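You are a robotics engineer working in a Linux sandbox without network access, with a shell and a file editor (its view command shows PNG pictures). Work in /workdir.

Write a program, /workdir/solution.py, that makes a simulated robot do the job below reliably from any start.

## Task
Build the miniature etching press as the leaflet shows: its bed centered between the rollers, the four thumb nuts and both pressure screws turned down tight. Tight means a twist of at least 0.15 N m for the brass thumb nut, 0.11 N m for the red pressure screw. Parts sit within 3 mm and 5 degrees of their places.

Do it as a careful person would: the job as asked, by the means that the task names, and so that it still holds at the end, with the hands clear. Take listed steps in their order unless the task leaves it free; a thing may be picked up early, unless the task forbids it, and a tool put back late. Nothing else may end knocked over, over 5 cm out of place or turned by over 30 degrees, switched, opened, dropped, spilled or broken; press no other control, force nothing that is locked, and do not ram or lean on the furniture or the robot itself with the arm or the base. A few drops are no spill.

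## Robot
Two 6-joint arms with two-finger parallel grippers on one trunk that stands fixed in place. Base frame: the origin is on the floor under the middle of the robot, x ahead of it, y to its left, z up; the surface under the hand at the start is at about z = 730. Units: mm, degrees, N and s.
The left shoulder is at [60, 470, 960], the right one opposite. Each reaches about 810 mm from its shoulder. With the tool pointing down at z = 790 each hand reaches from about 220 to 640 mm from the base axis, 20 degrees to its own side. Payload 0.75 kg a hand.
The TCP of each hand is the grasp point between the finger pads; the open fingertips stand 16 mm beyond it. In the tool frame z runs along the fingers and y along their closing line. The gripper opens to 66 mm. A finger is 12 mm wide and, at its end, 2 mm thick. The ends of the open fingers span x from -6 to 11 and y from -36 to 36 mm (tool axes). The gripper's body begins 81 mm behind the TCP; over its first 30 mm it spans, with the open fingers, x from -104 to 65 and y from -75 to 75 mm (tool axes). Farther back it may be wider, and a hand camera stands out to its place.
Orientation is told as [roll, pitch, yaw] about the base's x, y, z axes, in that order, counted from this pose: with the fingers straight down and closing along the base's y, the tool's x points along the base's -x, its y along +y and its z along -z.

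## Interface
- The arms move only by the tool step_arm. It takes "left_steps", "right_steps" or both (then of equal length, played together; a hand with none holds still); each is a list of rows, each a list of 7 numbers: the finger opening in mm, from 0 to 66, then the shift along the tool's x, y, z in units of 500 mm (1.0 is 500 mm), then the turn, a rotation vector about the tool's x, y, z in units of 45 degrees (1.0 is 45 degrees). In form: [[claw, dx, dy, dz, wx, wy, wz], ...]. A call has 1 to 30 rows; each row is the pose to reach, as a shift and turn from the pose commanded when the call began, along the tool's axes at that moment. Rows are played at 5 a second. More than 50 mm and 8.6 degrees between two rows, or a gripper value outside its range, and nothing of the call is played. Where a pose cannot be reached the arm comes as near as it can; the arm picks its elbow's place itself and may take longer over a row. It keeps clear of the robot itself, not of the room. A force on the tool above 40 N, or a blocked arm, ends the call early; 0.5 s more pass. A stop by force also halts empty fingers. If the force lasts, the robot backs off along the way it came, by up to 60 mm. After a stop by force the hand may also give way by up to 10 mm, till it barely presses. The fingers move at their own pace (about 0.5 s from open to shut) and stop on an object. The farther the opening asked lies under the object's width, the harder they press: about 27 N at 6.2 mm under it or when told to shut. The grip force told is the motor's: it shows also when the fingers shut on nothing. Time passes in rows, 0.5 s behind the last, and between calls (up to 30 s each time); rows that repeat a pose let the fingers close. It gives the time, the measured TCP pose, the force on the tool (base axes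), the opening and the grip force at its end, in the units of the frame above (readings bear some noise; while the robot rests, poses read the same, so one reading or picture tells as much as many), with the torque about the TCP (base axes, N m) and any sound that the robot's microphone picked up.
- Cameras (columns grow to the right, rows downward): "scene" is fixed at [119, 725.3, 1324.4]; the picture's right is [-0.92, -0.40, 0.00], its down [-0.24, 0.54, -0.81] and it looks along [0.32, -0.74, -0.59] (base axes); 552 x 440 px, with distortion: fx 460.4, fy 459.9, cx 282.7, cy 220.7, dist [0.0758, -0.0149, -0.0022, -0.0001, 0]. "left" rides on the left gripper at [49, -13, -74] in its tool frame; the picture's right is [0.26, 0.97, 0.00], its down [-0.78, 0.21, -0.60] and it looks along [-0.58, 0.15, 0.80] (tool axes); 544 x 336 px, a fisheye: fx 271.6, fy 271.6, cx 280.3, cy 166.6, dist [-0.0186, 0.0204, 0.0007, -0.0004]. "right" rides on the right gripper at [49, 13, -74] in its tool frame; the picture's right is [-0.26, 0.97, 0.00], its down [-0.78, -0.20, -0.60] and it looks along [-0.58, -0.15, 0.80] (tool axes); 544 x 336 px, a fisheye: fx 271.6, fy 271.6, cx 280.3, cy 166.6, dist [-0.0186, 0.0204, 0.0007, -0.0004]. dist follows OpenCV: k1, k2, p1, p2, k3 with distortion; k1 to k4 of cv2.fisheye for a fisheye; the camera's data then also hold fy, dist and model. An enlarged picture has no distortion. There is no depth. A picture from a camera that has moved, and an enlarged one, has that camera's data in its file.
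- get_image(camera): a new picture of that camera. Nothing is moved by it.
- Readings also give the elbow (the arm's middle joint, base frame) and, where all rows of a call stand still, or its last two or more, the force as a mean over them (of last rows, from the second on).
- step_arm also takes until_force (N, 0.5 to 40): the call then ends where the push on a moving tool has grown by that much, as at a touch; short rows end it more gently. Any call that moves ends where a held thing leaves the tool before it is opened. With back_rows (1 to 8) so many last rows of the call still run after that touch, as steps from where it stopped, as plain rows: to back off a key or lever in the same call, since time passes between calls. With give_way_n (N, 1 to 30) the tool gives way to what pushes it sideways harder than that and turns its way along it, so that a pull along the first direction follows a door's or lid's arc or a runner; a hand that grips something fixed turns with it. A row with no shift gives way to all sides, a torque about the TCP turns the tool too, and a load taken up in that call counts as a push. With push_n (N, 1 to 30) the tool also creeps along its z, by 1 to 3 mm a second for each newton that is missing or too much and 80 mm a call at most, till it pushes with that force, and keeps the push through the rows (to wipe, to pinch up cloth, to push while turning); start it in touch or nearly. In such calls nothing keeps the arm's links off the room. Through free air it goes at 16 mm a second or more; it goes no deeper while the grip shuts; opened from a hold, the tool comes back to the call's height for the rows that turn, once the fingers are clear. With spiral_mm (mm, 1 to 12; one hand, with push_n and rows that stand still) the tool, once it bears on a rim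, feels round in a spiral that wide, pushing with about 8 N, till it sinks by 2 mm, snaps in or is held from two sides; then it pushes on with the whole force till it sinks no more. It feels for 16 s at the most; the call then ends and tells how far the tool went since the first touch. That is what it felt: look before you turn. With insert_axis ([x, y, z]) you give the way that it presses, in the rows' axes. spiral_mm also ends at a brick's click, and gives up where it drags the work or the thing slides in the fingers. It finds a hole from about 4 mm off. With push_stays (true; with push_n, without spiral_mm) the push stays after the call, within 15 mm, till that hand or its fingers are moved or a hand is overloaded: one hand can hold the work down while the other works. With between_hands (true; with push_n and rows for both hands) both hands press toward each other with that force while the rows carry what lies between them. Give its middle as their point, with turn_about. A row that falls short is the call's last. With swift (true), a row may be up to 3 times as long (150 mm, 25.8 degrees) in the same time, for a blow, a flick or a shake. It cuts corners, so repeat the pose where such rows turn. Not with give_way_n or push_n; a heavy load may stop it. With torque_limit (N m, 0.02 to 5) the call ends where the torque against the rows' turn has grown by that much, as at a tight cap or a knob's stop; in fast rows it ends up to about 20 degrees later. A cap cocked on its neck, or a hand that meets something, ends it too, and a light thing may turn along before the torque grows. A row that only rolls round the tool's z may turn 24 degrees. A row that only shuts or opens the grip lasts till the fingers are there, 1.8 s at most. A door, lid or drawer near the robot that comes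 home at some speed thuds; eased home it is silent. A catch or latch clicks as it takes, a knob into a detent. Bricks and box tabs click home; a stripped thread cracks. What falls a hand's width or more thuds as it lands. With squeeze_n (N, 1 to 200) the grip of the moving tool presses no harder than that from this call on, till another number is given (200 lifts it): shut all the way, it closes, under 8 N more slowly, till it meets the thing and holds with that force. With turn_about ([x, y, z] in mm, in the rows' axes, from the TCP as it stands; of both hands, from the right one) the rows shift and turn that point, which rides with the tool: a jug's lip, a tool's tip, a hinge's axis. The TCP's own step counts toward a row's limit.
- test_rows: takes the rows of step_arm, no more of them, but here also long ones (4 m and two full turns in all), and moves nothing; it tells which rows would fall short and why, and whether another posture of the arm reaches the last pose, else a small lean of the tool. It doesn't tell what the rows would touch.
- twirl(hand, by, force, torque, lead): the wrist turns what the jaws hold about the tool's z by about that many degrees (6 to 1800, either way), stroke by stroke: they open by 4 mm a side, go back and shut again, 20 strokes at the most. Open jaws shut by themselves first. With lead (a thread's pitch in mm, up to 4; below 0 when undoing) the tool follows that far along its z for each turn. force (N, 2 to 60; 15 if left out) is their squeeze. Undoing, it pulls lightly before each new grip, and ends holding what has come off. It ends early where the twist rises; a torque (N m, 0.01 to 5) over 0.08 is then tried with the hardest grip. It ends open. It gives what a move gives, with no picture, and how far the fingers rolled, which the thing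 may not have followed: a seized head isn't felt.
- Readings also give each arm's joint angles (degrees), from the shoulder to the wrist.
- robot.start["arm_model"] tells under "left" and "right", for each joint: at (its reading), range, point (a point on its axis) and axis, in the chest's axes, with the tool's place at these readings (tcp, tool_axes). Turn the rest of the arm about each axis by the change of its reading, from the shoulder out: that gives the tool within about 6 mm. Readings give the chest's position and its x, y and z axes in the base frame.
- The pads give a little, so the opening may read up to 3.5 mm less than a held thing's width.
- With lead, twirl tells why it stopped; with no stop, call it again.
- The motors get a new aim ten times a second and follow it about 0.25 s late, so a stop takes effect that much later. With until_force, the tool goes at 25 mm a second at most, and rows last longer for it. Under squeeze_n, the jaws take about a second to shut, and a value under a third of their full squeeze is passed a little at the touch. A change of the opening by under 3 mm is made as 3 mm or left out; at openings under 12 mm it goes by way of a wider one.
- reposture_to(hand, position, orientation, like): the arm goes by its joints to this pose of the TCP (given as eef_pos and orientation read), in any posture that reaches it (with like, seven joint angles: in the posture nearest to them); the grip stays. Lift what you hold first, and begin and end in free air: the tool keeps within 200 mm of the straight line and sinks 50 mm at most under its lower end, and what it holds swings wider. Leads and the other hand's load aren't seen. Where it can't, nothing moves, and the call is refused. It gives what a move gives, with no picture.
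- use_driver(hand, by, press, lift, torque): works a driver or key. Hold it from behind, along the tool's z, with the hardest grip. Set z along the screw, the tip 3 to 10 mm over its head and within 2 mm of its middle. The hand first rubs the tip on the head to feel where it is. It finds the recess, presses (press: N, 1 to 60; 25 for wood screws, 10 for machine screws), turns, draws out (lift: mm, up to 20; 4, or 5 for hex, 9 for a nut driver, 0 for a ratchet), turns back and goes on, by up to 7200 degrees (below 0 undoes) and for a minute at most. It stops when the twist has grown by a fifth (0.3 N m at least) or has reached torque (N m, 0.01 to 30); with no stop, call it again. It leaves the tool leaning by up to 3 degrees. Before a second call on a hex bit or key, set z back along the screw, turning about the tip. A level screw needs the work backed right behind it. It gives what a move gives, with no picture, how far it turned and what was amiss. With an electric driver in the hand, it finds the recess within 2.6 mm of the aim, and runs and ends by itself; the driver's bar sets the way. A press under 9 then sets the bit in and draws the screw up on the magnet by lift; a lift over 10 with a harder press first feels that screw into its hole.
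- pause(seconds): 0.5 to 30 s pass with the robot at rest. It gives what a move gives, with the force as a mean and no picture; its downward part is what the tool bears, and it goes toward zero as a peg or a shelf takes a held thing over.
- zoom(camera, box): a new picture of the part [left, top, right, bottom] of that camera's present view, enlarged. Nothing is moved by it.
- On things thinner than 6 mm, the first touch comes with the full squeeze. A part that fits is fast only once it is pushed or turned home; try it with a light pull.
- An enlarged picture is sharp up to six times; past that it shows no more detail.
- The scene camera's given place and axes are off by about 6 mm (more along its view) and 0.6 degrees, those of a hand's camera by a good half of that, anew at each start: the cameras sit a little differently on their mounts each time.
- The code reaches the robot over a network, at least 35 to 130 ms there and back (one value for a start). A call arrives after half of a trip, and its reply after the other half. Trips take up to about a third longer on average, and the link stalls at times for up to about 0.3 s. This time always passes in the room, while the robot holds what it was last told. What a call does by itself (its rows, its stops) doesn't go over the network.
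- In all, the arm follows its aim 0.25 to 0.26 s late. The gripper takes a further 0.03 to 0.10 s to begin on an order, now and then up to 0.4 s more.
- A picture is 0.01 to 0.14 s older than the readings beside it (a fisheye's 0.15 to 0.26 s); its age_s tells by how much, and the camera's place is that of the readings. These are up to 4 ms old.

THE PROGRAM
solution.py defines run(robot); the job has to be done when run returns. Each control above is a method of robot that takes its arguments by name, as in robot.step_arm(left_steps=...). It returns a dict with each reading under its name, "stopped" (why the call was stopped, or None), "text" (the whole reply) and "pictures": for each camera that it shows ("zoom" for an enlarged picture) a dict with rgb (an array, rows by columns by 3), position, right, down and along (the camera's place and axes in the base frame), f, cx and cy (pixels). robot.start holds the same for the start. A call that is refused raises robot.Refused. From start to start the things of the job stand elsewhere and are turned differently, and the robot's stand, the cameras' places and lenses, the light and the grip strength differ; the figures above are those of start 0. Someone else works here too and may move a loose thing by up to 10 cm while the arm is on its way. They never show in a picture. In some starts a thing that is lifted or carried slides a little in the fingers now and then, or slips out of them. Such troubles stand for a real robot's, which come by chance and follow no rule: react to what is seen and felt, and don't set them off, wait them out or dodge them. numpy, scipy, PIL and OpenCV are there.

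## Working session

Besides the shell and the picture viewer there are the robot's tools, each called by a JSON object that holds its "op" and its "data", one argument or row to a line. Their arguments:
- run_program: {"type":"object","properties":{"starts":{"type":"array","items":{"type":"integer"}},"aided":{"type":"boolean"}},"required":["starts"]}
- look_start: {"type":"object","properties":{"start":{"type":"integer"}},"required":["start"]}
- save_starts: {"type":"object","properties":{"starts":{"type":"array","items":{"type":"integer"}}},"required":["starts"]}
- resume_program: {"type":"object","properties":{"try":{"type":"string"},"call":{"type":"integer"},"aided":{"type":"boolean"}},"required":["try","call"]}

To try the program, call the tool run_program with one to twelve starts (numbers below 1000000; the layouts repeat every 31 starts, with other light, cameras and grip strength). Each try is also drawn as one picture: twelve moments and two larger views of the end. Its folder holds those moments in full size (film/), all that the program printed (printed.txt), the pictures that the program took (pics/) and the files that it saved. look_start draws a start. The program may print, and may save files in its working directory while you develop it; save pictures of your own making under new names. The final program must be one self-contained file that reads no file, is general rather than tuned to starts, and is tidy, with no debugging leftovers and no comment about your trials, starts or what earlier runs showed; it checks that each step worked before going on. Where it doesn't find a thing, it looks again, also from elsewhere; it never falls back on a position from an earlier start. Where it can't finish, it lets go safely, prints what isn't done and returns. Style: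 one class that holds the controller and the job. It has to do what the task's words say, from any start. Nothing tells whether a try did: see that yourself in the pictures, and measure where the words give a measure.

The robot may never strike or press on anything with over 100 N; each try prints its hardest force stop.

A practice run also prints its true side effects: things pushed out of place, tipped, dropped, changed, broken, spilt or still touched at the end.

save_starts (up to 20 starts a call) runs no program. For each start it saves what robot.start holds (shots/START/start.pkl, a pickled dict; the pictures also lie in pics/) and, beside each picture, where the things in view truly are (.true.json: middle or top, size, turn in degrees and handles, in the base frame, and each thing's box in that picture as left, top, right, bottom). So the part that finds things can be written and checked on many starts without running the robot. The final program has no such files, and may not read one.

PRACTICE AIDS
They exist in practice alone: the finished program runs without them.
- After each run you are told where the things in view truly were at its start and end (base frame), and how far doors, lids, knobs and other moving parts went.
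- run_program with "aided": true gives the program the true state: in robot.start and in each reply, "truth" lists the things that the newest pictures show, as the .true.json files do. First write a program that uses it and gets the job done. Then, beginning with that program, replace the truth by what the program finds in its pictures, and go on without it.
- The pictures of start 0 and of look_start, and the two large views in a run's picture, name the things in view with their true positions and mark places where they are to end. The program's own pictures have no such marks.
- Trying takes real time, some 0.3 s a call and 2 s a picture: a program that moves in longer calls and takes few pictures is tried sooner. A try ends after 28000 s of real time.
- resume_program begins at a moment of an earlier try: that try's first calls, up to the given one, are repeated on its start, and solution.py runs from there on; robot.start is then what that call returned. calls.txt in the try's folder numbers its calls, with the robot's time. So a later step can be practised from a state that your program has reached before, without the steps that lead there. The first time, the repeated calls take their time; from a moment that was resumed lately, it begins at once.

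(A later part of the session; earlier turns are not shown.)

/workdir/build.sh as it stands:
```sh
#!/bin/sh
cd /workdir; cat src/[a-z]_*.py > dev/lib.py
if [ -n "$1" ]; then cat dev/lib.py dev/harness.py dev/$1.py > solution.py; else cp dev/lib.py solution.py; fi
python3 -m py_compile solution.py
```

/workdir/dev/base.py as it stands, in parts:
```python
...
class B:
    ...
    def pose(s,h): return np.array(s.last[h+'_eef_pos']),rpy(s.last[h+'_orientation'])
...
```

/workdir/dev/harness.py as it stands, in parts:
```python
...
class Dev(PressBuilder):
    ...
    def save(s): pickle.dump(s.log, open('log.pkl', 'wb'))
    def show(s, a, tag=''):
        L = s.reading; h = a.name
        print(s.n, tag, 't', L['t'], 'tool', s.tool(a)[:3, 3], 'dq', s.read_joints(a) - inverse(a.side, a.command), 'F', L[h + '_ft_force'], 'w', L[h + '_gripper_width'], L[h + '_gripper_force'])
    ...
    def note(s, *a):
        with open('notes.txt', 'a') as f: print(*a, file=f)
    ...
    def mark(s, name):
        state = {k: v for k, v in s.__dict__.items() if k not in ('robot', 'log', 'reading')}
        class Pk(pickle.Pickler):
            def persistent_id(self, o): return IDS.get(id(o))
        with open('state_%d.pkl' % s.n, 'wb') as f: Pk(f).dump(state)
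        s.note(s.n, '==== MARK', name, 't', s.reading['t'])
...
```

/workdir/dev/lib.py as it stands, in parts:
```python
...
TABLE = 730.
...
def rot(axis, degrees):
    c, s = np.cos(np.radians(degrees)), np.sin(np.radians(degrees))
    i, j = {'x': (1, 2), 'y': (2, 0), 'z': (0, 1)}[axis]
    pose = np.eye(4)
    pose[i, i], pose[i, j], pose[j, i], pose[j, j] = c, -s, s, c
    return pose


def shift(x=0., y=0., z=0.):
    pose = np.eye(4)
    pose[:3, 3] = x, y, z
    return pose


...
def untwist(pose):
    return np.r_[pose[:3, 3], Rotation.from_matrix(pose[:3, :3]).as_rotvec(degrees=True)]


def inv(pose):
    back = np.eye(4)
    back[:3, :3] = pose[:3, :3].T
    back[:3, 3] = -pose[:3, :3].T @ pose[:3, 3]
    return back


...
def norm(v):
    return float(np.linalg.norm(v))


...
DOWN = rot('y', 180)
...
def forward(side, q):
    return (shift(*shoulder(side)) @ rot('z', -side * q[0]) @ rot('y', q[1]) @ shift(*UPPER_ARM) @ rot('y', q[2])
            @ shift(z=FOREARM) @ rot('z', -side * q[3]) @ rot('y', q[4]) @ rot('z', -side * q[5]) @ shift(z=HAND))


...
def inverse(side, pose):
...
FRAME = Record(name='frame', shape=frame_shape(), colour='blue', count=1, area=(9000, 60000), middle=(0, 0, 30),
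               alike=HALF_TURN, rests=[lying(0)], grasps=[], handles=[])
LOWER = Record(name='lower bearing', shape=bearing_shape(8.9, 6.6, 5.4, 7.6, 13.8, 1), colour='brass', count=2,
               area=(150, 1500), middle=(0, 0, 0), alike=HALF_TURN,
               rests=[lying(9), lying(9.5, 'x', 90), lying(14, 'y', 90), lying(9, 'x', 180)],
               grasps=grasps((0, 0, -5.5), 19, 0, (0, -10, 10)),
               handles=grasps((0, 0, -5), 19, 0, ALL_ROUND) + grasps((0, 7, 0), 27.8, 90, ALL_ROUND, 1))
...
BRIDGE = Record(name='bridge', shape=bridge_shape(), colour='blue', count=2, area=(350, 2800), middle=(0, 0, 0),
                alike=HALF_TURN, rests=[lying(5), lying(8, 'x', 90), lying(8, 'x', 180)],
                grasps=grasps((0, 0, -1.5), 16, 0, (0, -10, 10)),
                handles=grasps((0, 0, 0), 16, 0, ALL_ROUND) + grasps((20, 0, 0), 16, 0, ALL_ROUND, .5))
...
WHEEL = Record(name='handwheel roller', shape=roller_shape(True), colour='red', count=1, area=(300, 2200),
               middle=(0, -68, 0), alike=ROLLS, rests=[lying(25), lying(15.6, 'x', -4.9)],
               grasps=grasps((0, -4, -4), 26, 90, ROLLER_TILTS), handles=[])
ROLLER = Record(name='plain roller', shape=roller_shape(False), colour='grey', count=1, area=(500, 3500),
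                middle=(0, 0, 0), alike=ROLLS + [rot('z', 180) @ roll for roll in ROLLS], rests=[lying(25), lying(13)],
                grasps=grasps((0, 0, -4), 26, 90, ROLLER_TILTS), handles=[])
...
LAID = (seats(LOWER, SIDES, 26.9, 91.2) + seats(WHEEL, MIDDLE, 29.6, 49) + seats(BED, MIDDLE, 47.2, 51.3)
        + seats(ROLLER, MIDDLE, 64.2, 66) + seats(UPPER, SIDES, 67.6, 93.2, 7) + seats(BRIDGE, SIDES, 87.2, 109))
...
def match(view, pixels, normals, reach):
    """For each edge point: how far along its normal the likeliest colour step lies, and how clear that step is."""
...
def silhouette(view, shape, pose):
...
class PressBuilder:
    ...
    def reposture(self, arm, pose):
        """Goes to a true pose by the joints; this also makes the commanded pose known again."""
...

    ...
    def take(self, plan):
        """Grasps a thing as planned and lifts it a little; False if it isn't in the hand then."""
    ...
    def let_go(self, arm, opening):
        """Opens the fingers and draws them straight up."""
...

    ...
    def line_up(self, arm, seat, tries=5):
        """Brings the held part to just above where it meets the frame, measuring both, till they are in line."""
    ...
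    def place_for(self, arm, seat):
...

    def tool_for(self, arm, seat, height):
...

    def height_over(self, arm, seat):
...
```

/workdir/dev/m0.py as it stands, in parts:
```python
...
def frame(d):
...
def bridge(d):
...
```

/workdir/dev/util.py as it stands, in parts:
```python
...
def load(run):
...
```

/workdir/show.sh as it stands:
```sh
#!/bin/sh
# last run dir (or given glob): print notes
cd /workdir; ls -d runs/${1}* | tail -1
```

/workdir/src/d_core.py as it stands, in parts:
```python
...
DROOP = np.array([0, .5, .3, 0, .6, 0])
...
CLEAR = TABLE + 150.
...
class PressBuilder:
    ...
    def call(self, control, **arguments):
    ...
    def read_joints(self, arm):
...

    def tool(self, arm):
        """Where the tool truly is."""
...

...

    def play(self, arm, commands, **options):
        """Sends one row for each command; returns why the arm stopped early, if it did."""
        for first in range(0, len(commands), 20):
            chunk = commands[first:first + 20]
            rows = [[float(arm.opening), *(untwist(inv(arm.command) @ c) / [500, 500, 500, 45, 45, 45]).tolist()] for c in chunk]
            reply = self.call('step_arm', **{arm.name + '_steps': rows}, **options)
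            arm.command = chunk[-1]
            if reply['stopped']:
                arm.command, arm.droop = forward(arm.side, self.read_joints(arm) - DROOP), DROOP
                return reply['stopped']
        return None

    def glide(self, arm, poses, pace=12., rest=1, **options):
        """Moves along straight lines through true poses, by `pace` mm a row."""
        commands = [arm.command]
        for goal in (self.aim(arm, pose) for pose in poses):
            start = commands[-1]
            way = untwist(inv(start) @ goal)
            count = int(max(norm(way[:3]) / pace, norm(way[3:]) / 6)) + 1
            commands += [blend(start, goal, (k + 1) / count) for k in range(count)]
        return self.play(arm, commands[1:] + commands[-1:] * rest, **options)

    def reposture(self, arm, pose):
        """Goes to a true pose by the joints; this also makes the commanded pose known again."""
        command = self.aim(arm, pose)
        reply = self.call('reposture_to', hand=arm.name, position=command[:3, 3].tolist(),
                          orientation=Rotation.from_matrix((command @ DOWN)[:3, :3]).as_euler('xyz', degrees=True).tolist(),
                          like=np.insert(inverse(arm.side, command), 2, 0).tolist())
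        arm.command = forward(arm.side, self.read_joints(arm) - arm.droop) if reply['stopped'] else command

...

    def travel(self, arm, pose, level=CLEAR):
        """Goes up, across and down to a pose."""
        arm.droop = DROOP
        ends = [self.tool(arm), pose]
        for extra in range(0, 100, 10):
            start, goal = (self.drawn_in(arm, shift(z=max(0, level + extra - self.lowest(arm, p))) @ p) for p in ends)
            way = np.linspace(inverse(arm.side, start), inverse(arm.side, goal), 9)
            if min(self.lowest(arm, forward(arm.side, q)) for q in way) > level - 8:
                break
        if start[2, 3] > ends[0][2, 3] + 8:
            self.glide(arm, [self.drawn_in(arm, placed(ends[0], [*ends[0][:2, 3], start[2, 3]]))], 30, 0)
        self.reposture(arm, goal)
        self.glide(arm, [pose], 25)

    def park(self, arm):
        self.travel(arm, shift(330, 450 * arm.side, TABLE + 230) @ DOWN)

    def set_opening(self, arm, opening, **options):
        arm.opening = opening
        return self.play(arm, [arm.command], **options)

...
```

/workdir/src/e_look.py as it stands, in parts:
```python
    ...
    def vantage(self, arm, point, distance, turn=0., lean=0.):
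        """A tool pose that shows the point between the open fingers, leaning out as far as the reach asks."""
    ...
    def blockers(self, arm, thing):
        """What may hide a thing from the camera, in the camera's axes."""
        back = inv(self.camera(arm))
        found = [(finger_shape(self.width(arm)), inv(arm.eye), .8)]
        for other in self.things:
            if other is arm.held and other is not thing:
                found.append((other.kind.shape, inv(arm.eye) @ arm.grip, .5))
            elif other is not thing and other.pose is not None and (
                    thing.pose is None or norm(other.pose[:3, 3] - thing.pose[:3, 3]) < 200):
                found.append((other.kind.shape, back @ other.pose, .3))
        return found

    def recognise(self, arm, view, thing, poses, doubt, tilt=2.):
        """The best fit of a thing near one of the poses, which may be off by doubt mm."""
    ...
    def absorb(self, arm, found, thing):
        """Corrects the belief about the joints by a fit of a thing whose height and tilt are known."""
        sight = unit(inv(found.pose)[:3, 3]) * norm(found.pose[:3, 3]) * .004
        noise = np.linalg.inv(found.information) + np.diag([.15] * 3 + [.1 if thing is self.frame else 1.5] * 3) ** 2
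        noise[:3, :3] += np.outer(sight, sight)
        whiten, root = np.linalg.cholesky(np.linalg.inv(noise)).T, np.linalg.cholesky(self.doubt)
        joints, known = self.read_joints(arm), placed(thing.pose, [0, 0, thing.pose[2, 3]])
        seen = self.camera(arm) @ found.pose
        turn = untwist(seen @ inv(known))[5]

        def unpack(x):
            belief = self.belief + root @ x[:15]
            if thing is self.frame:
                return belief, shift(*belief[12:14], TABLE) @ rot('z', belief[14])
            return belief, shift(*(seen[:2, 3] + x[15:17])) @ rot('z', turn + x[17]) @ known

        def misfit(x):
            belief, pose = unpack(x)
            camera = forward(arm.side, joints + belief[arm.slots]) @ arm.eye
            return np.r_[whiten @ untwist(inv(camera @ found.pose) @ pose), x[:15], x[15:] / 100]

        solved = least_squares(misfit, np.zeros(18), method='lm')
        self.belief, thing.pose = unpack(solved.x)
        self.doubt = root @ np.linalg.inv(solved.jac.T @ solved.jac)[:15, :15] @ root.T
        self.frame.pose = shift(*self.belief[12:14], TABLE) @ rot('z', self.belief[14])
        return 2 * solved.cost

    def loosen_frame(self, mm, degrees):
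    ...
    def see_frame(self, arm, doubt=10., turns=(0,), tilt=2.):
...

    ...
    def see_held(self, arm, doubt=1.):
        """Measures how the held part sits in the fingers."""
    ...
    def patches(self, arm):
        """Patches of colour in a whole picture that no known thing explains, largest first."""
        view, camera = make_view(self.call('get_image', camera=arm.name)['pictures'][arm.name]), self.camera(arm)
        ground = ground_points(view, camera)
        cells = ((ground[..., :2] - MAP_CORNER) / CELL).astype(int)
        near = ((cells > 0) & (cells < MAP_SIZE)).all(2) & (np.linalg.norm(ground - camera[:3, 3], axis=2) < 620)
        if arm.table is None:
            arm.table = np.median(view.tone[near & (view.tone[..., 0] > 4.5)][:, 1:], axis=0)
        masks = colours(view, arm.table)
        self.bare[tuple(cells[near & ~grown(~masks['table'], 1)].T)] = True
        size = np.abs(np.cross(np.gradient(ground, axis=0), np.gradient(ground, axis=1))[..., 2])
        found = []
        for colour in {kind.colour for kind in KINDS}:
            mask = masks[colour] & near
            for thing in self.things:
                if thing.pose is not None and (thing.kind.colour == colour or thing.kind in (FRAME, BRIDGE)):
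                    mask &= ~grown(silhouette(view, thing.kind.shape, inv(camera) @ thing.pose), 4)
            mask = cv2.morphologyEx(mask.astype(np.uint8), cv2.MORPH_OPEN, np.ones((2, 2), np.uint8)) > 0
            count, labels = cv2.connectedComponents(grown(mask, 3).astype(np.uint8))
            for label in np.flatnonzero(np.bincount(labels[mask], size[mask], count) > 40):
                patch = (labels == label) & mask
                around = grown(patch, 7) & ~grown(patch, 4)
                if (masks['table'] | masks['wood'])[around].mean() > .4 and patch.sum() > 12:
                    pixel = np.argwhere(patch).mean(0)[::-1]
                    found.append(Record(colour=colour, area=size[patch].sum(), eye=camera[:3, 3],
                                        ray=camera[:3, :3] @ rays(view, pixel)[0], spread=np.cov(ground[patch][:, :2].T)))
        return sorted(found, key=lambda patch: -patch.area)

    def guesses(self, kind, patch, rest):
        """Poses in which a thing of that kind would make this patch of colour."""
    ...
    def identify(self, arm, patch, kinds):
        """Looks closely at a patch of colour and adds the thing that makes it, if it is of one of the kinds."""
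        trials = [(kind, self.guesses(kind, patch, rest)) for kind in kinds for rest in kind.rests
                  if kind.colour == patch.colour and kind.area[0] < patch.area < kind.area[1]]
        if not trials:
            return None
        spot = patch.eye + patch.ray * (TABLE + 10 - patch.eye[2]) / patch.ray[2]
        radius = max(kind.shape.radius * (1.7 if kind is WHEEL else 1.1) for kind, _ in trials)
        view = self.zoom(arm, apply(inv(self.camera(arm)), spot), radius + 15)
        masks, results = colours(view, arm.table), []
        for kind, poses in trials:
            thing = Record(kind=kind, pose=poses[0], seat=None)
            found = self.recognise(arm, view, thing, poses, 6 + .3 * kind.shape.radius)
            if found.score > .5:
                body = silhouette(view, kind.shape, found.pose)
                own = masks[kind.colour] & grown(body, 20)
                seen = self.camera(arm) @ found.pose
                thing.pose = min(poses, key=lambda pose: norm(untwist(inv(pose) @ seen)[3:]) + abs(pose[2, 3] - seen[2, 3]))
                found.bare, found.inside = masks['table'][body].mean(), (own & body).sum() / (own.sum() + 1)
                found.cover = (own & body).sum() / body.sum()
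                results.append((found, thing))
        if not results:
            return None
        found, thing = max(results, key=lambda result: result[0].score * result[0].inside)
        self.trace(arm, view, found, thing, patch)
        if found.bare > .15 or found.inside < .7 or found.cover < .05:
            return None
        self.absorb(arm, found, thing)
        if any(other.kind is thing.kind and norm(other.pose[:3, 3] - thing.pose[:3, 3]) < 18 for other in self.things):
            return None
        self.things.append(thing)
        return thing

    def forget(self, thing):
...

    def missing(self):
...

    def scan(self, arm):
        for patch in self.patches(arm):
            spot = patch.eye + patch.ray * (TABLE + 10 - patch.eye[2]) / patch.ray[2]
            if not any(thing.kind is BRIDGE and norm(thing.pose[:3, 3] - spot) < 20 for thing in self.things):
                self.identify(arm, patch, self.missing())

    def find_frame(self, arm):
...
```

View /workdir/pics/a.png

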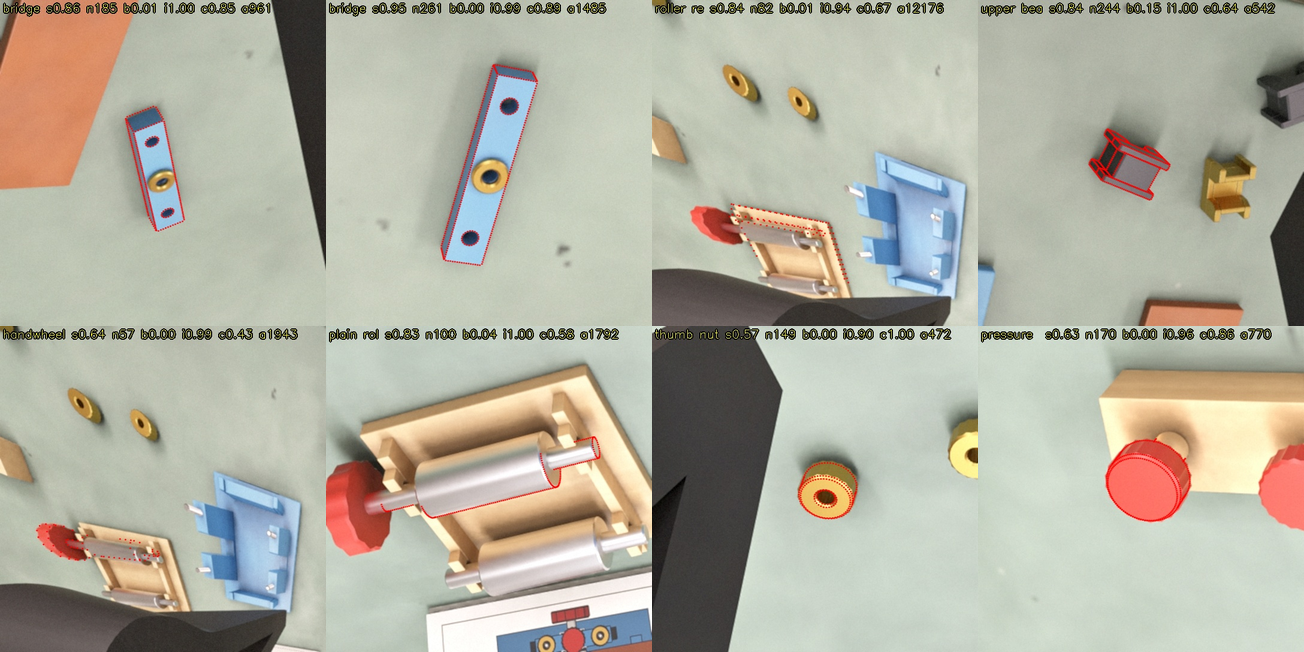

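```bash
cd /workdir && python3 - <<'E'
import sys,re,glob; sys.path.insert(0,'dev')
from util import *
seen=set()
for r in sorted(glob.glob('runs/*/log.pkl')):
    for e in pickle.load(open(r,'rb')):
        d=e[3]; t=d.get('text','')
        for line in t.split('\n'):
            if re.match(r'^(t|left_|right_|chest)\S*[ a-z]*:',line): continue
            k=re.sub(r'[-\d.]+','#',line)[:150]
            if k not in seen and len(seen)<40: seen.add(k); print(r[5:8],e[1],'|',d.get('stopped') and 'STOPPED','|',line[:330])
E
```

```text
004 step_arm | None | right joints allow a turn about the tool's z of: [150.0, -190.0]
004 step_arm | None | left joints allow a turn about the tool's z of: [220.0, -120.0]
004 get_image | None | taken
004 zoom | None | 1.55 times; it has an f, cx and cy of its own
004 step_arm | None | left hand out of reach, approached as far as the arm can: row 1 (row 1: the arm is stretched; short by 18.0 mm and 0.0 degrees)
011 test_rows | None | every row is in reach
011 test_rows | None | right hand would fall short: row 2 (row 2: the arm would meet the robot's body; short by 6.0 mm and 0.0 degrees; no clear posture reaches the last pose from here; it does with the tool turned by [-11.0, 11.0, 0.0] degrees about the base axes)
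012 step_arm | STOPPED | stops so far: 1
012 step_arm | STOPPED | stopped in row 3 (left hand): the arm was blocked; the commanded pose is now the measured one
015 step_arm | STOPPED | stops so far: 1, the hardest at 49 N
015 step_arm | STOPPED | stopped in row 10 (left hand): the force on the tool passed its limit at 49 N (the readings are from after the stop); the commanded pose is now the measured one
```

```bash
cd /workdir && python3 - <<'E'
p='src/d_core.py';t=open(p).read()
old=t[t.index("    def play("):t.index("    def glide(")]
t=t.replace(old,'''    def resync(self, arm, reply):
        """After a move that ended early the robot takes the pose it has reached as its command."""
        if reply['stopped'] or 'approached as far' in reply['text']:
            arm.command, arm.droop = forward(arm.side, self.read_joints(arm) - DROOP), DROOP
            raise RuntimeError(reply['stopped'] or 'a pose was out of reach')

    def play(self, arm, commands, **options):
        """Sends one row for each command."""
        for first in range(0, len(commands), 20):
            chunk = commands[first:first + 20]
            rows = [[float(arm.opening), *(untwist(inv(arm.command) @ c) / [500, 500, 500, 45, 45, 45]).tolist()] for c in chunk]
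            self.resync(arm, self.call('step_arm', **{arm.name + '_steps': rows}, **options))
            arm.command = chunk[-1]

''')
t=t.replace("        return self.play(arm, commands[1:] + commands[-1:] * rest, **options)","        self.play(arm, commands[1:] + commands[-1:] * rest, **options)")
t=t.replace("        arm.command = forward(arm.side, self.read_joints(arm) - arm.droop) if reply['stopped'] else command","        self.resync(arm, reply)\n        arm.command = command")
t=t.replace("        return self.play(arm, [arm.command], **options)","        self.play(arm, [arm.command], **options)")
t=t.replace('''        """Goes up, across and down to a pose."""
        arm.droop = DROOP
''','''        """Goes up, across and down to a pose, after sending the other arm out of the way."""
        other = self.right if arm is self.left else self.left
        if self.tool(other)[1, 3] * other.side < 380:
            self.park(other)
        arm.droop = DROOP
''')
t=t.replace('''    def travel(self, arm, pose, level=CLEAR):
        """Goes up, across and down to a pose, after sending the other arm out of the way."""
        other = self.right if arm is self.left else self.left
        if self.tool(other)[1, 3] * other.side < 380:
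            self.park(other)
''','''    def travel(self, arm, pose):
        other = self.right if arm is self.left else self.left
        if self.tool(other)[1, 3] * other.side < 380:
            self.park(other)
        self.swing(arm, pose)

    def swing(self, arm, pose, level=CLEAR):
        """Goes up, across and down to a pose."""
''')
t=t.replace("        self.travel(arm, shift(330, 450 * arm.side, TABLE + 230) @ DOWN)","        self.swing(arm, shift(330, 450 * arm.side, TABLE + 230) @ DOWN)")
open(p,'w').write(t)

p='src/e_look.py';t=open(p).read()
t=t.replace('''        self.frame.pose = shift(*self.belief[12:14], TABLE) @ rot('z', self.belief[14])
        return 2 * solved.cost
''','''        self.place_frame()
        return 2 * solved.cost

    def place_frame(self):
        self.frame.pose = shift(*self.belief[12:14], TABLE) @ rot('z', self.belief[14])
        for thing in self.things:
            if thing.seat is not None:
                thing.pose = self.frame.pose @ thing.seat
''')
t=t.replace('''        size = np.abs(np.cross(''','''        for thing in self.things:
            body = silhouette(view, thing.kind.shape, inv(camera) @ thing.pose) & near
            if thing is not self.frame and thing.seat is None and body.sum() > 40 and masks['table'][body].mean() > .75:
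                self.forget(thing)
        size = np.abs(np.cross(''')
t=t.replace("(thing.kind.colour == colour or thing.kind in (FRAME, BRIDGE)):","(thing.kind.colour == colour or thing.kind in (FRAME, BRIDGE, WHEEL)):")
t=t.replace("trials = [(kind, self.guesses(kind, patch, rest)) for kind","trials = [(kind, rest is kind.rests[0], self.guesses(kind, patch, rest)) for kind")
t=t.replace("for kind, _ in trials)","for kind, _, _ in trials)")
t=t.replace("        for kind, poses in trials:","        for kind, usual, poses in trials:")
t=t.replace("                found.cover = (own & body).sum() / body.sum()\n","                found.cover, found.merit = (own & body).sum() / body.sum(), found.score * found.inside * (1 if usual else .85)\n")
t=t.replace("key=lambda result: result[0].score * result[0].inside)","key=lambda result: result[0].merit)")
t=t.replace('''        if any(other.kind is thing.kind and norm(other.pose[:3, 3] - thing.pose[:3, 3]) < 18 for other in self.things):
            return None
        self.things.append(thing)
        return thing
''','''        for other in self.things:
            if norm(other.pose[:3, 3] - thing.pose[:3, 3]) < (18 if other.kind is thing.kind else 30):
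                if other.kind is thing.kind or other.kind is WHEEL and thing.kind is ROLLER:
                    return None
                if other.kind is ROLLER and thing.kind is WHEEL:
                    self.forget(other)
        self.things.append(thing)
        return thing
''')
t=t.replace('''            if not any(thing.kind is BRIDGE and norm(thing.pose[:3, 3] - spot) < 20 for thing in self.things):
                self.identify(arm, patch, self.missing())
''','''            if patch.ray[2] < -.68 and not any(norm(bridge.pose[:3, 3] - spot) < 20 for bridge in self.loose(BRIDGE)):
                self.identify(arm, patch, self.missing())

    def loose(self, kind):
        return [thing for thing in self.things if thing.kind is kind and thing.seat is None]

    def refind(self, arm, thing):
        """Looks for a thing that isn't where it was believed to be, all round that place."""
        self.forget(thing)
        for distance, turn in (260, 0), (340, -70), (340, 60):
            if thing.kind in self.missing():
                self.travel(arm, self.vantage(arm, [*thing.pose[:2, 3], TABLE], distance, turn * arm.side, -15))
                self.scan(arm)
''')
open(p,'w').write(t)
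E
cat > dev/x7.py <<'E'
def run(robot):
    s=Dev(robot,'016_start5/state_145')
    try:
        seat=LAID[0]
        for k in range(3):
            plans=[s.plan(th,LOWER.grasps,[(0,s.frame.pose@seat.pose)],s.arms) for th in s.things if th.kind is LOWER]
            plan=min((p for p in plans if p),key=lambda p:p.cost); arm=plan.arm
            if s.take(plan): break
            s.refind(arm,plan.thing)
        s.show(arm); s.mark('taken')
        arm.goal=plan.goal
        s.travel(arm,s.tool_for(arm,seat,seat.entry+25))
        print(s.see_frame(arm,10), s.see_held(arm))
        print(s.line_up(arm,seat)); s.mark('lined')
        for h in (seat.entry-1,seat.entry-5,seat.entry-10,40,25,10,0,-4):
            s.glide(arm,[s.tool_for(arm,seat,h)],3)
            print(h,'miss',untwist(inv(s.place_for(arm,seat))@s.tool(arm)@arm.grip)); s.show(arm)
            s.see_frame(arm,2); s.see_held(arm)
            if s.height_over(arm,seat)>h+6: break
        s.let_go(arm,26); s.glide(arm,[shift(z=50)@s.tool(arm)]); s.see_frame(arm,5)
        s.mark('in')
    finally: s.save()
E
./build.sh x7
```

```text
(no output)
```

{"op": "resume_program", "data": {
  "try": "016_start5",
  "call": 145
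}}

```text
start 5: the program ran to its end; ended at 237 s after 68 calls; force stops 0; side effects: none; picture: runs/018_start5/film.png
truly, at the start (base frame, mm): handwheel roller middle [513.0, -127.0, 755.0], turned -85.0 degrees; miniature press bed middle [485.0, 263.0, 734.0], turned -87.0 degrees; plain steel roller middle [580.0, -111.0, 755.0], turned -85.0 degrees; brass lower bearing middle [320.0, 248.0, 739.0], turned -75.0 degrees; black upper bearing middle [315.0, 191.0, 741.0], turned 168.0 degrees; press bridge middle [462.0, 406.0, 736.0], turned -91.0 degrees; brass lower bearing middle [716.0, 293.0, 739.0], turned -24.0 degrees; black upper bearing middle [268.0, 264.0, 741.0], turned 30.0 degrees; press bridge middle [573.0, 346.0, 736.0], turned 120.0 degrees; brass thumb nut middle [363.0, -53.0, 737.0], turned -129.0 degrees; brass thumb nut middle [283.0, -79.0, 737.0], turned -77.0 degrees; red pressure screw middle [434.0, -236.0, 758.0], turned -99.0 degrees; brass thumb nut middle [324.0, -166.0, 737.0], turned -5.0 degrees; brass thumb nut middle [366.0, -112.0, 737.0], turned -97.0 degrees; red pressure screw middle [426.0, -288.0, 758.0], turned -99.0 degrees; screw block middle [430.0, -262.0, 741.0], turned -99.0 degrees
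truly, at the end (base frame, mm): handwheel roller middle [513.0, -127.0, 755.0], turned -85.0 degrees; miniature press bed middle [485.0, 263.0, 734.0], turned -87.0 degrees; plain steel roller middle [580.0, -111.0, 755.0], turned -85.0 degrees; brass lower bearing middle [317.0, -9.0, 757.0], turned -87.0 degrees; black upper bearing middle [315.0, 191.0, 741.0], turned 168.0 degrees; press bridge middle [462.0, 406.0, 736.0], turned -91.0 degrees; brass lower bearing middle [716.0, 293.0, 739.0], turned -24.0 degrees; black upper bearing middle [268.0, 264.0, 741.0], turned 30.0 degrees; press bridge middle [573.0, 346.0, 736.0], turned 120.0 degrees; brass thumb nut middle [363.0, -53.0, 737.0], turned -129.0 degrees; brass thumb nut middle [283.0, -79.0, 737.0], turned -77.0 degrees; red pressure screw middle [434.0, -236.0, 758.0], turned -99.0 degrees; brass thumb nut middle [324.0, -166.0, 737.0], turned -5.0 degrees; brass thumb nut middle [366.0, -112.0, 737.0], turned -97.0 degrees; miniature press frame middle [315.0, 34.0, 782.0], turned -86.0 degrees; roller rest middle [545.0, -112.0, 743.0], turned -85.0 degrees
165  t 174.8 tool [275.76 322.68 787.7 ] dq [-0.49  1.45  0.35  0.73 -0.32 -0.89] F [0.9, -0.8, -5.2] w 18.3 32.4
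True True
True
63.30000000000001 miss [-0.52  0.34 64.39  0.14  0.21 -0.06]
201  t 228.1 tool [320.27  -8.83 831.23] dq [-0.29  0.76  0.02 -0.35  0.16 -0.02] F [2.1, -1.0, 2.5] w 18.3 33.3
59.30000000000001 miss [-0.22  0.86 63.98  0.5   0.34 -0.09]
204  t 229.7 tool [319.94  -9.32 830.88] dq [-0.25  0.25  0.26 -0.31  0.05 -0.03] F [3.3, -5.5, 9.9] w 18.3 33.1
54.30000000000001 miss [-0.86  1.8  64.05  0.55  0.39  0.1 ]
207  t 231.3 tool [320.59 -10.13 830.99] dq [-0.25  0.04 -0.35 -0.35  0.8   0.19] F [1.6, -1.7, 12.9] w 18.3 33.1
```

```bash
cd /workdir && R=$(./show.sh) && cut -c1-200 $R/notes.txt; ls $R/v*.jpg | tr '\n' ' ' | sed 's#runs/018_start5/##g'
```

```text
154 lower bea s0.75 n614 b0.00 i0.99 c0.98 a707 [277.67 320.36 739.  ]
154 absorb left lower bearing score 0.75 chi 0.7 inn [-1.01  1.12 -2.49  0.09 -0.02  0.03] [-0.19 -0.06 -0.51  0.51  0.38 -2.49] 
157 absorb left lower bearing score 0.84 chi 0.7 inn [ 0.66 -0.37  0.45  0.9  -0.92 -0.07] [-0.19 -0.02 -0.45  0.6   0.38 -2.5 ] 
160 settle 3 err [ 0.44  0.7  -0.56] [-0.16  0.16 -0.15] droop [-0.55  0.29 -0.17  0.11  0.53 -0.42]
161 absorb left lower bearing score 0.78 chi 1.0 inn [ 0.76 -0.61 -0.8   0.61 -1.07 -0.09] [-0.2  -0.3  -0.19  0.7   0.33 -2.51] 
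165 held lower bea s0.75 n713 change [-0.05 -0.46 -0.11 -0.97  2.29  0.09] pos [ 3.5   0.46 10.28] w 18.3
165 ==== MARK taken t 174.8
169 absorb left frame score 0.83 chi 2.3 inn [ 0.06 -2.65  3.61 -0.69  0.12  0.24] [-0.07  0.04 -0.05  0.31  0.35 -2.53] [313.63  32.82   3.41]
170 held lower bea s0.73 n719 change [ 0.09  0.04  0.05 -0.43 -0.91  0.04] pos [ 3.6   0.41 10.23] w 18.3
174 settle 4 err [-0.53  0.14 -1.85] [-0.12  0.17  0.16] droop [-0.36  0.88  0.03 -0.01  0.15 -0.15]
175 absorb left frame score 0.85 chi 0.1 inn [ 0.24 -0.2   0.28 -0.07  0.    0.01] [-0.05  0.06 -0.03  0.29  0.36 -2.5 ] [313.67  32.87   3.39]
176 held lower bea s0.75 n722 change [ 0.05 -0.01  0.19  0.04  0.09 -0.07] pos [ 3.65  0.41 10.04] w 18.3
miss [ 0.86 -0.25 64.85 -0.13 -0.08 -0.23]
180 settle 4 err [-1.25 -0.54 -0.85] [-0.02  0.17 -0.07] droop [-0.36  1.31  0.08  0.19  0.22 -0.04]
181 absorb left frame score 0.85 chi 0.3 inn [-0.01 -0.16 -0.23 -0.09  0.03  0.01] [-0.04  0.05 -0.03  0.26  0.39 -2.49] [313.57  32.96   3.42]
182 held lower bea s0.74 n721 change [ 0.02  0.01 -0.    0.05 -0.04  0.06] pos [ 3.66  0.41 10.04] w 18.3
miss [ 1.27  0.46 66.03 -0.02 -0.2   0.1 ]
186 settle 4 err [-0.2   1.47 -2.29] [-0.13 -0.2  -0.2 ] droop [-0.26  1.42  0.47 -0.26 -0.02 -0.02]
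187 absorb left frame score 0.84 chi 0.3 inn [ 0.03  0.05  0.21 -0.01 -0.03 -0.01] [-0.04  0.07 -0.05  0.27  0.39 -2.49] [313.5   33.13   3.37]
188 held lower bea s0.75 n730 change [ 0.    0.    0.03 -0.12  0.1   0.15] pos [ 3.67  0.4  10.01] w 18.3
miss [ 0.01 -1.26 64.43 -0.25  0.29  0.4 ]
192 settle 4 err [0.36 0.03 1.85] [ 0.06 -0.1  -0.2 ] droop [-0.3   0.77  0.12 -0.07  0.12  0.02]
193 absorb left frame score 0.84 chi 0.2 inn [-0.01 -0.05 -0.06 -0.02 -0.04  0.  ] [-0.05  0.07 -0.05  0.28  0.4  -2.5 ] [313.37  33.2    3.43]
194 held lower bea s0.74 n728 change [-0.   -0.    0.01  0.02 -0.04 -0.05] pos [ 3.67  0.41 10.  ] w 18.3
miss [-0.51  0.04 68.67  0.07  0.05  0.1 ]
198 settle 4 err [ 1.2  -0.29  1.47] [-0.03 -0.14  0.1 ] droop [-0.3   0.9  -0.03 -0.22  0.28 -0.01]
199 absorb left frame score 0.84 chi 0.0 inn [ 0.03  0.05 -0.07 -0.01  0.01 -0.  ] [-0.05  0.07 -0.05  0.27  0.4  -2.49] [313.38  33.27   3.39]
200 held lower bea s0.74 n731 change [ 0.   -0.    0.   -0.03 -0.05 -0.01] pos [ 3.67  0.41 10.  ] w 18.3
miss [-1.19  0.45 68.31 -0.05  0.1  -0.07]
200 ==== MARK lined t 226.5
202 absorb left frame score 0.83 chi 0.6 inn [ 0.2  -0.31  0.11 -0.01 -0.02 -0.03] [-0.05  0.05  0.    0.28  0.4  -2.48] [313.37  33.29   3.39]
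203 held lower bea s0.75 n724 change [-0.05 -0.01 -0.06  0.08  0.14 -0.05] pos [ 3.62  0.42 10.06] w 18.3
205 absorb left frame score 0.83 chi 0.8 inn [-0.19 -0.09 -0.32 -0.02  0.01 -0.04] [-0.06  0.04  0.01  0.27  0.41 -2.49] [313.35  33.32   3.37]
206 held lower bea s0.75 n730 change [ 0.01  0.02 -0.04 -0.14 -0.06  0.06] pos [ 3.63  0.41 10.11] w 18.3
208 absorb left frame score 0.83 chi 0.9 inn [ 0.    0.04 -0.35  0.07  0.05  0.06] [-0.06  0.02  0.02  0.27  0.4  -2.49] [313.39  33.28   3.38]
209 held lower bea s0.74 n730 change [ 0.03  0.    0.05  0.02  0.04 -0.  ] pos [ 3.66  0.4  10.06] w 18.3
213 absorb left frame score 0.87 chi 0.6 inn [0.48 0.65 0.08 0.06 0.01 0.15] [ 0.01 -0.01  0.06  0.28  0.31 -2.55] [313.29  33.46   3.39]
213 ==== MARK in t 236.8
v0149.jpg v0154.jpg v0157.jpg v0161.jpg v0165.jpg v0169.jpg v0170.jpg v0175.jpg v0176.jpg v0181.jpg v0182.jpg v0187.jpg v0188.jpg v0193.jpg v0194.jpg v0199.jpg v0200.jpg v0202.jpg v0203.jpg v0205.jpg v0206.jpg v0208.jpg v0209.jpg v0213.jpg 
```

```bash
cd /workdir && cat > dev/hops.py <<'E'
import sys; sys.path.insert(0,'/workdir/dev')
from util import *
exec(open('/workdir/dev/lib.py').read())
np.set_printoptions(precision=2,suppress=True,linewidth=200,floatmode='fixed',sign=' ')
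L=load(sys.argv[1]); h=sys.argv[2]; a,b=int(sys.argv[3]),int(sys.argv[4]); side=1 if h=='left' else -1
for e,f in zip(L,L[1:]):
    n,name,kw,d,c=e[:5]
    if a<=n<=b and 'left_eef_pos' in d and name!='zoom':
        P=shift(*d[h+'_eef_pos']);P[:3,:3]=Rotation.from_euler('xyz',d[h+'_orientation'],degrees=True).as_matrix();P=P@DOWN
        C=f[4]['arms'][h]['command']
        print(n,len(kw.get(h+'_steps',[])),'t',d['t'],'cmd',C[:3,3],'r-c',P[:3,3]-C[:3,3],'dq',inverse(side,P)-inverse(side,C),'F',d[h+'_ft_force'])
E
python3 dev/hops.py 018 left 168 210
```

```text
168 3 t 180.2 cmd [323.35 -14.21 858.74] r-c [ 0.25  3.81 -7.04] dq [-0.13  0.32  0.76 -0.25 -0.30 -0.02] F [1.7, -1.2, 2.0]
171 7 t 182.8 cmd [323.02 -13.82 840.35] r-c [ 1.38  4.52 -6.75] dq [-0.34  0.50  0.38 -0.06  0.09 -0.30] F [0.6, 0.7, 2.1]
172 8 t 185.0 cmd [319.33 -14.24 840.68] r-c [ 1.57  3.44 -6.58] dq [-0.23  0.59  0.18 -0.27  0.03  0.01] F [1.0, -1.6, 2.5]
173 8 t 187.2 cmd [319.16 -13.18 840.53] r-c [ 2.34  3.78 -6.73] dq [-0.36  0.68  0.03 -0.12  0.16  0.06] F [3.3, -1.2, 2.6]
174 8 t 189.4 cmd [318.38 -13.51 840.68] r-c [ 1.82  3.91 -8.58] dq [-0.36  0.88  0.03 -0.01  0.15 -0.15] F [2.1, -3.2, 2.2]
177 8 t 192.0 cmd [319.22 -13.65 842.65] r-c [ 1.48  4.15 -9.35] dq [-0.33  1.05 -0.13 -0.04  0.40 -0.34] F [2.6, -4.1, 1.2]
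178 8 t 194.2 cmd [319.57 -13.89 843.41] r-c [ 1.33  3.29 -9.31] dq [-0.24  1.11 -0.26 -0.13  0.35 -0.35] F [3.3, -3.7, 1.1]
179 8 t 196.4 cmd [319.73 -13.05 843.36] r-c [  1.77   5.35 -12.06] dq [-0.45  1.20  0.12  0.04  0.20 -0.15] F [2.8, -4.4, 0.2]
180 8 t 198.7 cmd [319.23 -15.05 846.15] r-c [  0.57   4.75 -12.95] dq [-0.36  1.31  0.08  0.19  0.22 -0.04] F [3.8, -7.1, 0.5]
183 8 t 201.3 cmd [320.43 -14.51 846.95] r-c [  0.97   5.51 -14.85] dq [-0.42  1.44  0.21  0.14  0.08 -0.29] F [4.4, -6.6, 0.1]
184 8 t 203.5 cmd [320.00 -15.24 848.85] r-c [  1.60   4.54 -13.25] dq [-0.39  1.56 -0.34  0.03  0.50 -0.32] F [4.5, -6.0, -0.4]
185 8 t 205.7 cmd [319.43 -14.33 847.22] r-c [  0.57   4.73 -13.62] dq [-0.29  1.54 -0.22 -0.02  0.52 -0.31] F [4.4, -6.5, -0.1]
186 8 t 207.9 cmd [320.43 -14.50 847.63] r-c [  0.37   6.20 -15.93] dq [-0.26  1.42  0.47 -0.26 -0.02 -0.02] F [4.9, -7.6, -0.4]
189 8 t 210.6 cmd [320.53 -15.66 850.02] r-c [  1.17   5.66 -13.82] dq [-0.35  1.25  0.36 -0.14  0.02 -0.24] F [4.6, -7.6, -0.7]
190 8 t 212.8 cmd [319.79 -15.24 847.84] r-c [  1.51   5.64 -12.74] dq [-0.40  1.11  0.42 -0.06 -0.04 -0.31] F [3.1, -3.4, -0.3]
191 8 t 215.0 cmd [319.44 -15.20 846.78] r-c [ 1.16  3.70 -9.88] dq [-0.29  0.96  0.14 -0.00  0.01 -0.20] F [1.8, -2.5, 0.5]
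192 8 t 217.2 cmd [319.81 -13.28 843.90] r-c [ 1.49  3.78 -8.00] dq [-0.30  0.77  0.12 -0.07  0.12  0.02] F [2.4, -2.8, 2.6]
195 8 t 219.8 cmd [319.32 -13.31 842.02] r-c [ 1.48  2.81 -6.42] dq [-0.28  0.64  0.06  0.00  0.04  0.03] F [2.1, -2.3, 2.0]
196 8 t 222.1 cmd [319.33 -12.34 840.43] r-c [ 1.97  3.04 -6.33] dq [-0.34  0.76 -0.19  0.01  0.31 -0.33] F [1.6, -0.8, 2.2]
197 8 t 224.3 cmd [318.83 -12.55 840.35] r-c [ 0.57  4.45 -9.95] dq [-0.25  0.85  0.37 -0.07 -0.03  0.07] F [4.0, -6.4, 4.2]
198 8 t 226.5 cmd [320.19 -13.90 844.01] r-c [ 1.81  4.10 -8.51] dq [-0.30  0.90 -0.03 -0.22  0.28 -0.01] F [2.4, -1.7, 1.6]
201 3 t 228.1 cmd [319.03 -13.57 838.99] r-c [ 2.27  3.87 -7.39] dq [-0.29  0.76  0.02 -0.35  0.16 -0.02] F [2.1, -1.0, 2.5]
204 3 t 229.7 cmd [319.15 -13.84 835.19] r-c [ 1.95  3.44 -3.79] dq [-0.25  0.25  0.26 -0.31  0.05 -0.03] F [3.3, -5.5, 9.9]
207 3 t 231.3 cmd [319.01 -13.93 830.11] r-c [ 2.59  2.63  1.29] dq [-0.25  0.04 -0.35 -0.35  0.80  0.19] F [1.6, -1.7, 12.9]
210 1 t 233.6 cmd [319.01 -13.93 830.11] r-c [ 2.79  2.33  1.39] dq [-0.27  0.04 -0.37 -0.31  0.73  0.16] F [-2.0, 2.1, 0.1]
```

```bash
cd /workdir && cat > dev/x8.py <<'E'
def run(robot):
    s=Dev(robot,'018_start5/state_213'); arm=s.left
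    np.set_printoptions(precision=2,suppress=True,linewidth=200,floatmode='fixed',sign=' ')
    try:
        s.reposture(arm,s.tool(arm))
        c0=inverse(1,arm.command); q0=s.read_joints(arm); p0=s.tool(arm)
        for mode,j in (('step',4),('repo',4),('repo',3)):
            for a in [.15,.3,.45,.6,.75,.9,1.05,1.2,.9,.6,.45,.3,.15,0,-.15,-.3]:
                c=c0.copy(); c[j]+=a; C=forward(1,c)
                if mode=='step': s.play(arm,[C])
                else:
                    s.call('reposture_to',hand=arm.name,position=C[:3,3].tolist(),orientation=Rotation.from_matrix((C@DOWN)[:3,:3]).as_euler('xyz',degrees=True).tolist(),like=np.insert(c,2,0).tolist()); arm.command=C
                s.note(mode,j,'%5.2f'%a,s.read_joints(arm)-q0,(s.tool(arm)-p0)[:3,3],s.reading['left_joint angles'],s.reading['t'])
    finally: s.save()
E
./build.sh x8
```

```text
(no output)
```

{"op": "resume_program", "data": {
  "try": "018_start5",
  "call": 213
}}

```text
start 5: the program ran to its end; ended at 277 s after 49 calls; force stops 0; side effects: none; picture: runs/019_start5/film.png
truly, at the start (base frame, mm): handwheel roller middle [513.0, -127.0, 755.0], turned -85.0 degrees; miniature press bed middle [485.0, 263.0, 734.0], turned -87.0 degrees; plain steel roller middle [580.0, -111.0, 755.0], turned -85.0 degrees; brass lower bearing middle [320.0, 248.0, 739.0], turned -75.0 degrees; black upper bearing middle [315.0, 191.0, 741.0], turned 168.0 degrees; press bridge middle [462.0, 406.0, 736.0], turned -91.0 degrees; brass lower bearing middle [716.0, 293.0, 739.0], turned -24.0 degrees; black upper bearing middle [268.0, 264.0, 741.0], turned 30.0 degrees; press bridge middle [573.0, 346.0, 736.0], turned 120.0 degrees; brass thumb nut middle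 [363.0, -53.0, 737.0], turned -129.0 degrees; brass thumb nut middle [283.0, -79.0, 737.0], turned -77.0 degrees; red pressure screw middle [434.0, -236.0, 758.0], turned -99.0 degrees; brass thumb nut middle [324.0, -166.0, 737.0], turned -5.0 degrees; brass thumb nut middle [366.0, -112.0, 737.0], turned -97.0 degrees; red pressure screw middle [426.0, -288.0, 758.0], turned -99.0 degrees; screw block middle [430.0, -262.0, 741.0], turned -99.0 degrees
truly, at the end (base frame, mm): handwheel roller middle [513.0, -127.0, 755.0], turned -85.0 degrees; miniature press bed middle [485.0, 263.0, 734.0], turned -87.0 degrees; plain steel roller middle [580.0, -111.0, 755.0], turned -85.0 degrees; brass lower bearing middle [317.0, -9.0, 757.0], turned -87.0 degrees; black upper bearing middle [315.0, 191.0, 741.0], turned 168.0 degrees; press bridge middle [462.0, 406.0, 736.0], turned -91.0 degrees; brass lower bearing middle [716.0, 293.0, 739.0], turned -24.0 degrees; black upper bearing middle [268.0, 264.0, 741.0], turned 30.0 degrees; press bridge middle [573.0, 346.0, 736.0], turned 120.0 degrees; brass thumb nut middle [363.0, -53.0, 737.0], turned -129.0 degrees; brass thumb nut middle [283.0, -79.0, 737.0], turned -77.0 degrees; red pressure screw middle [434.0, -236.0, 758.0], turned -99.0 degrees; brass thumb nut middle [324.0, -166.0, 737.0], turned -5.0 degrees; brass thumb nut middle [366.0, -112.0, 737.0], turned -97.0 degrees; red pressure screw middle [426.0, -288.0, 758.0], turned -99.0 degrees; miniature press frame middle [315.0, 34.0, 782.0], turned -86.0 degrees
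```

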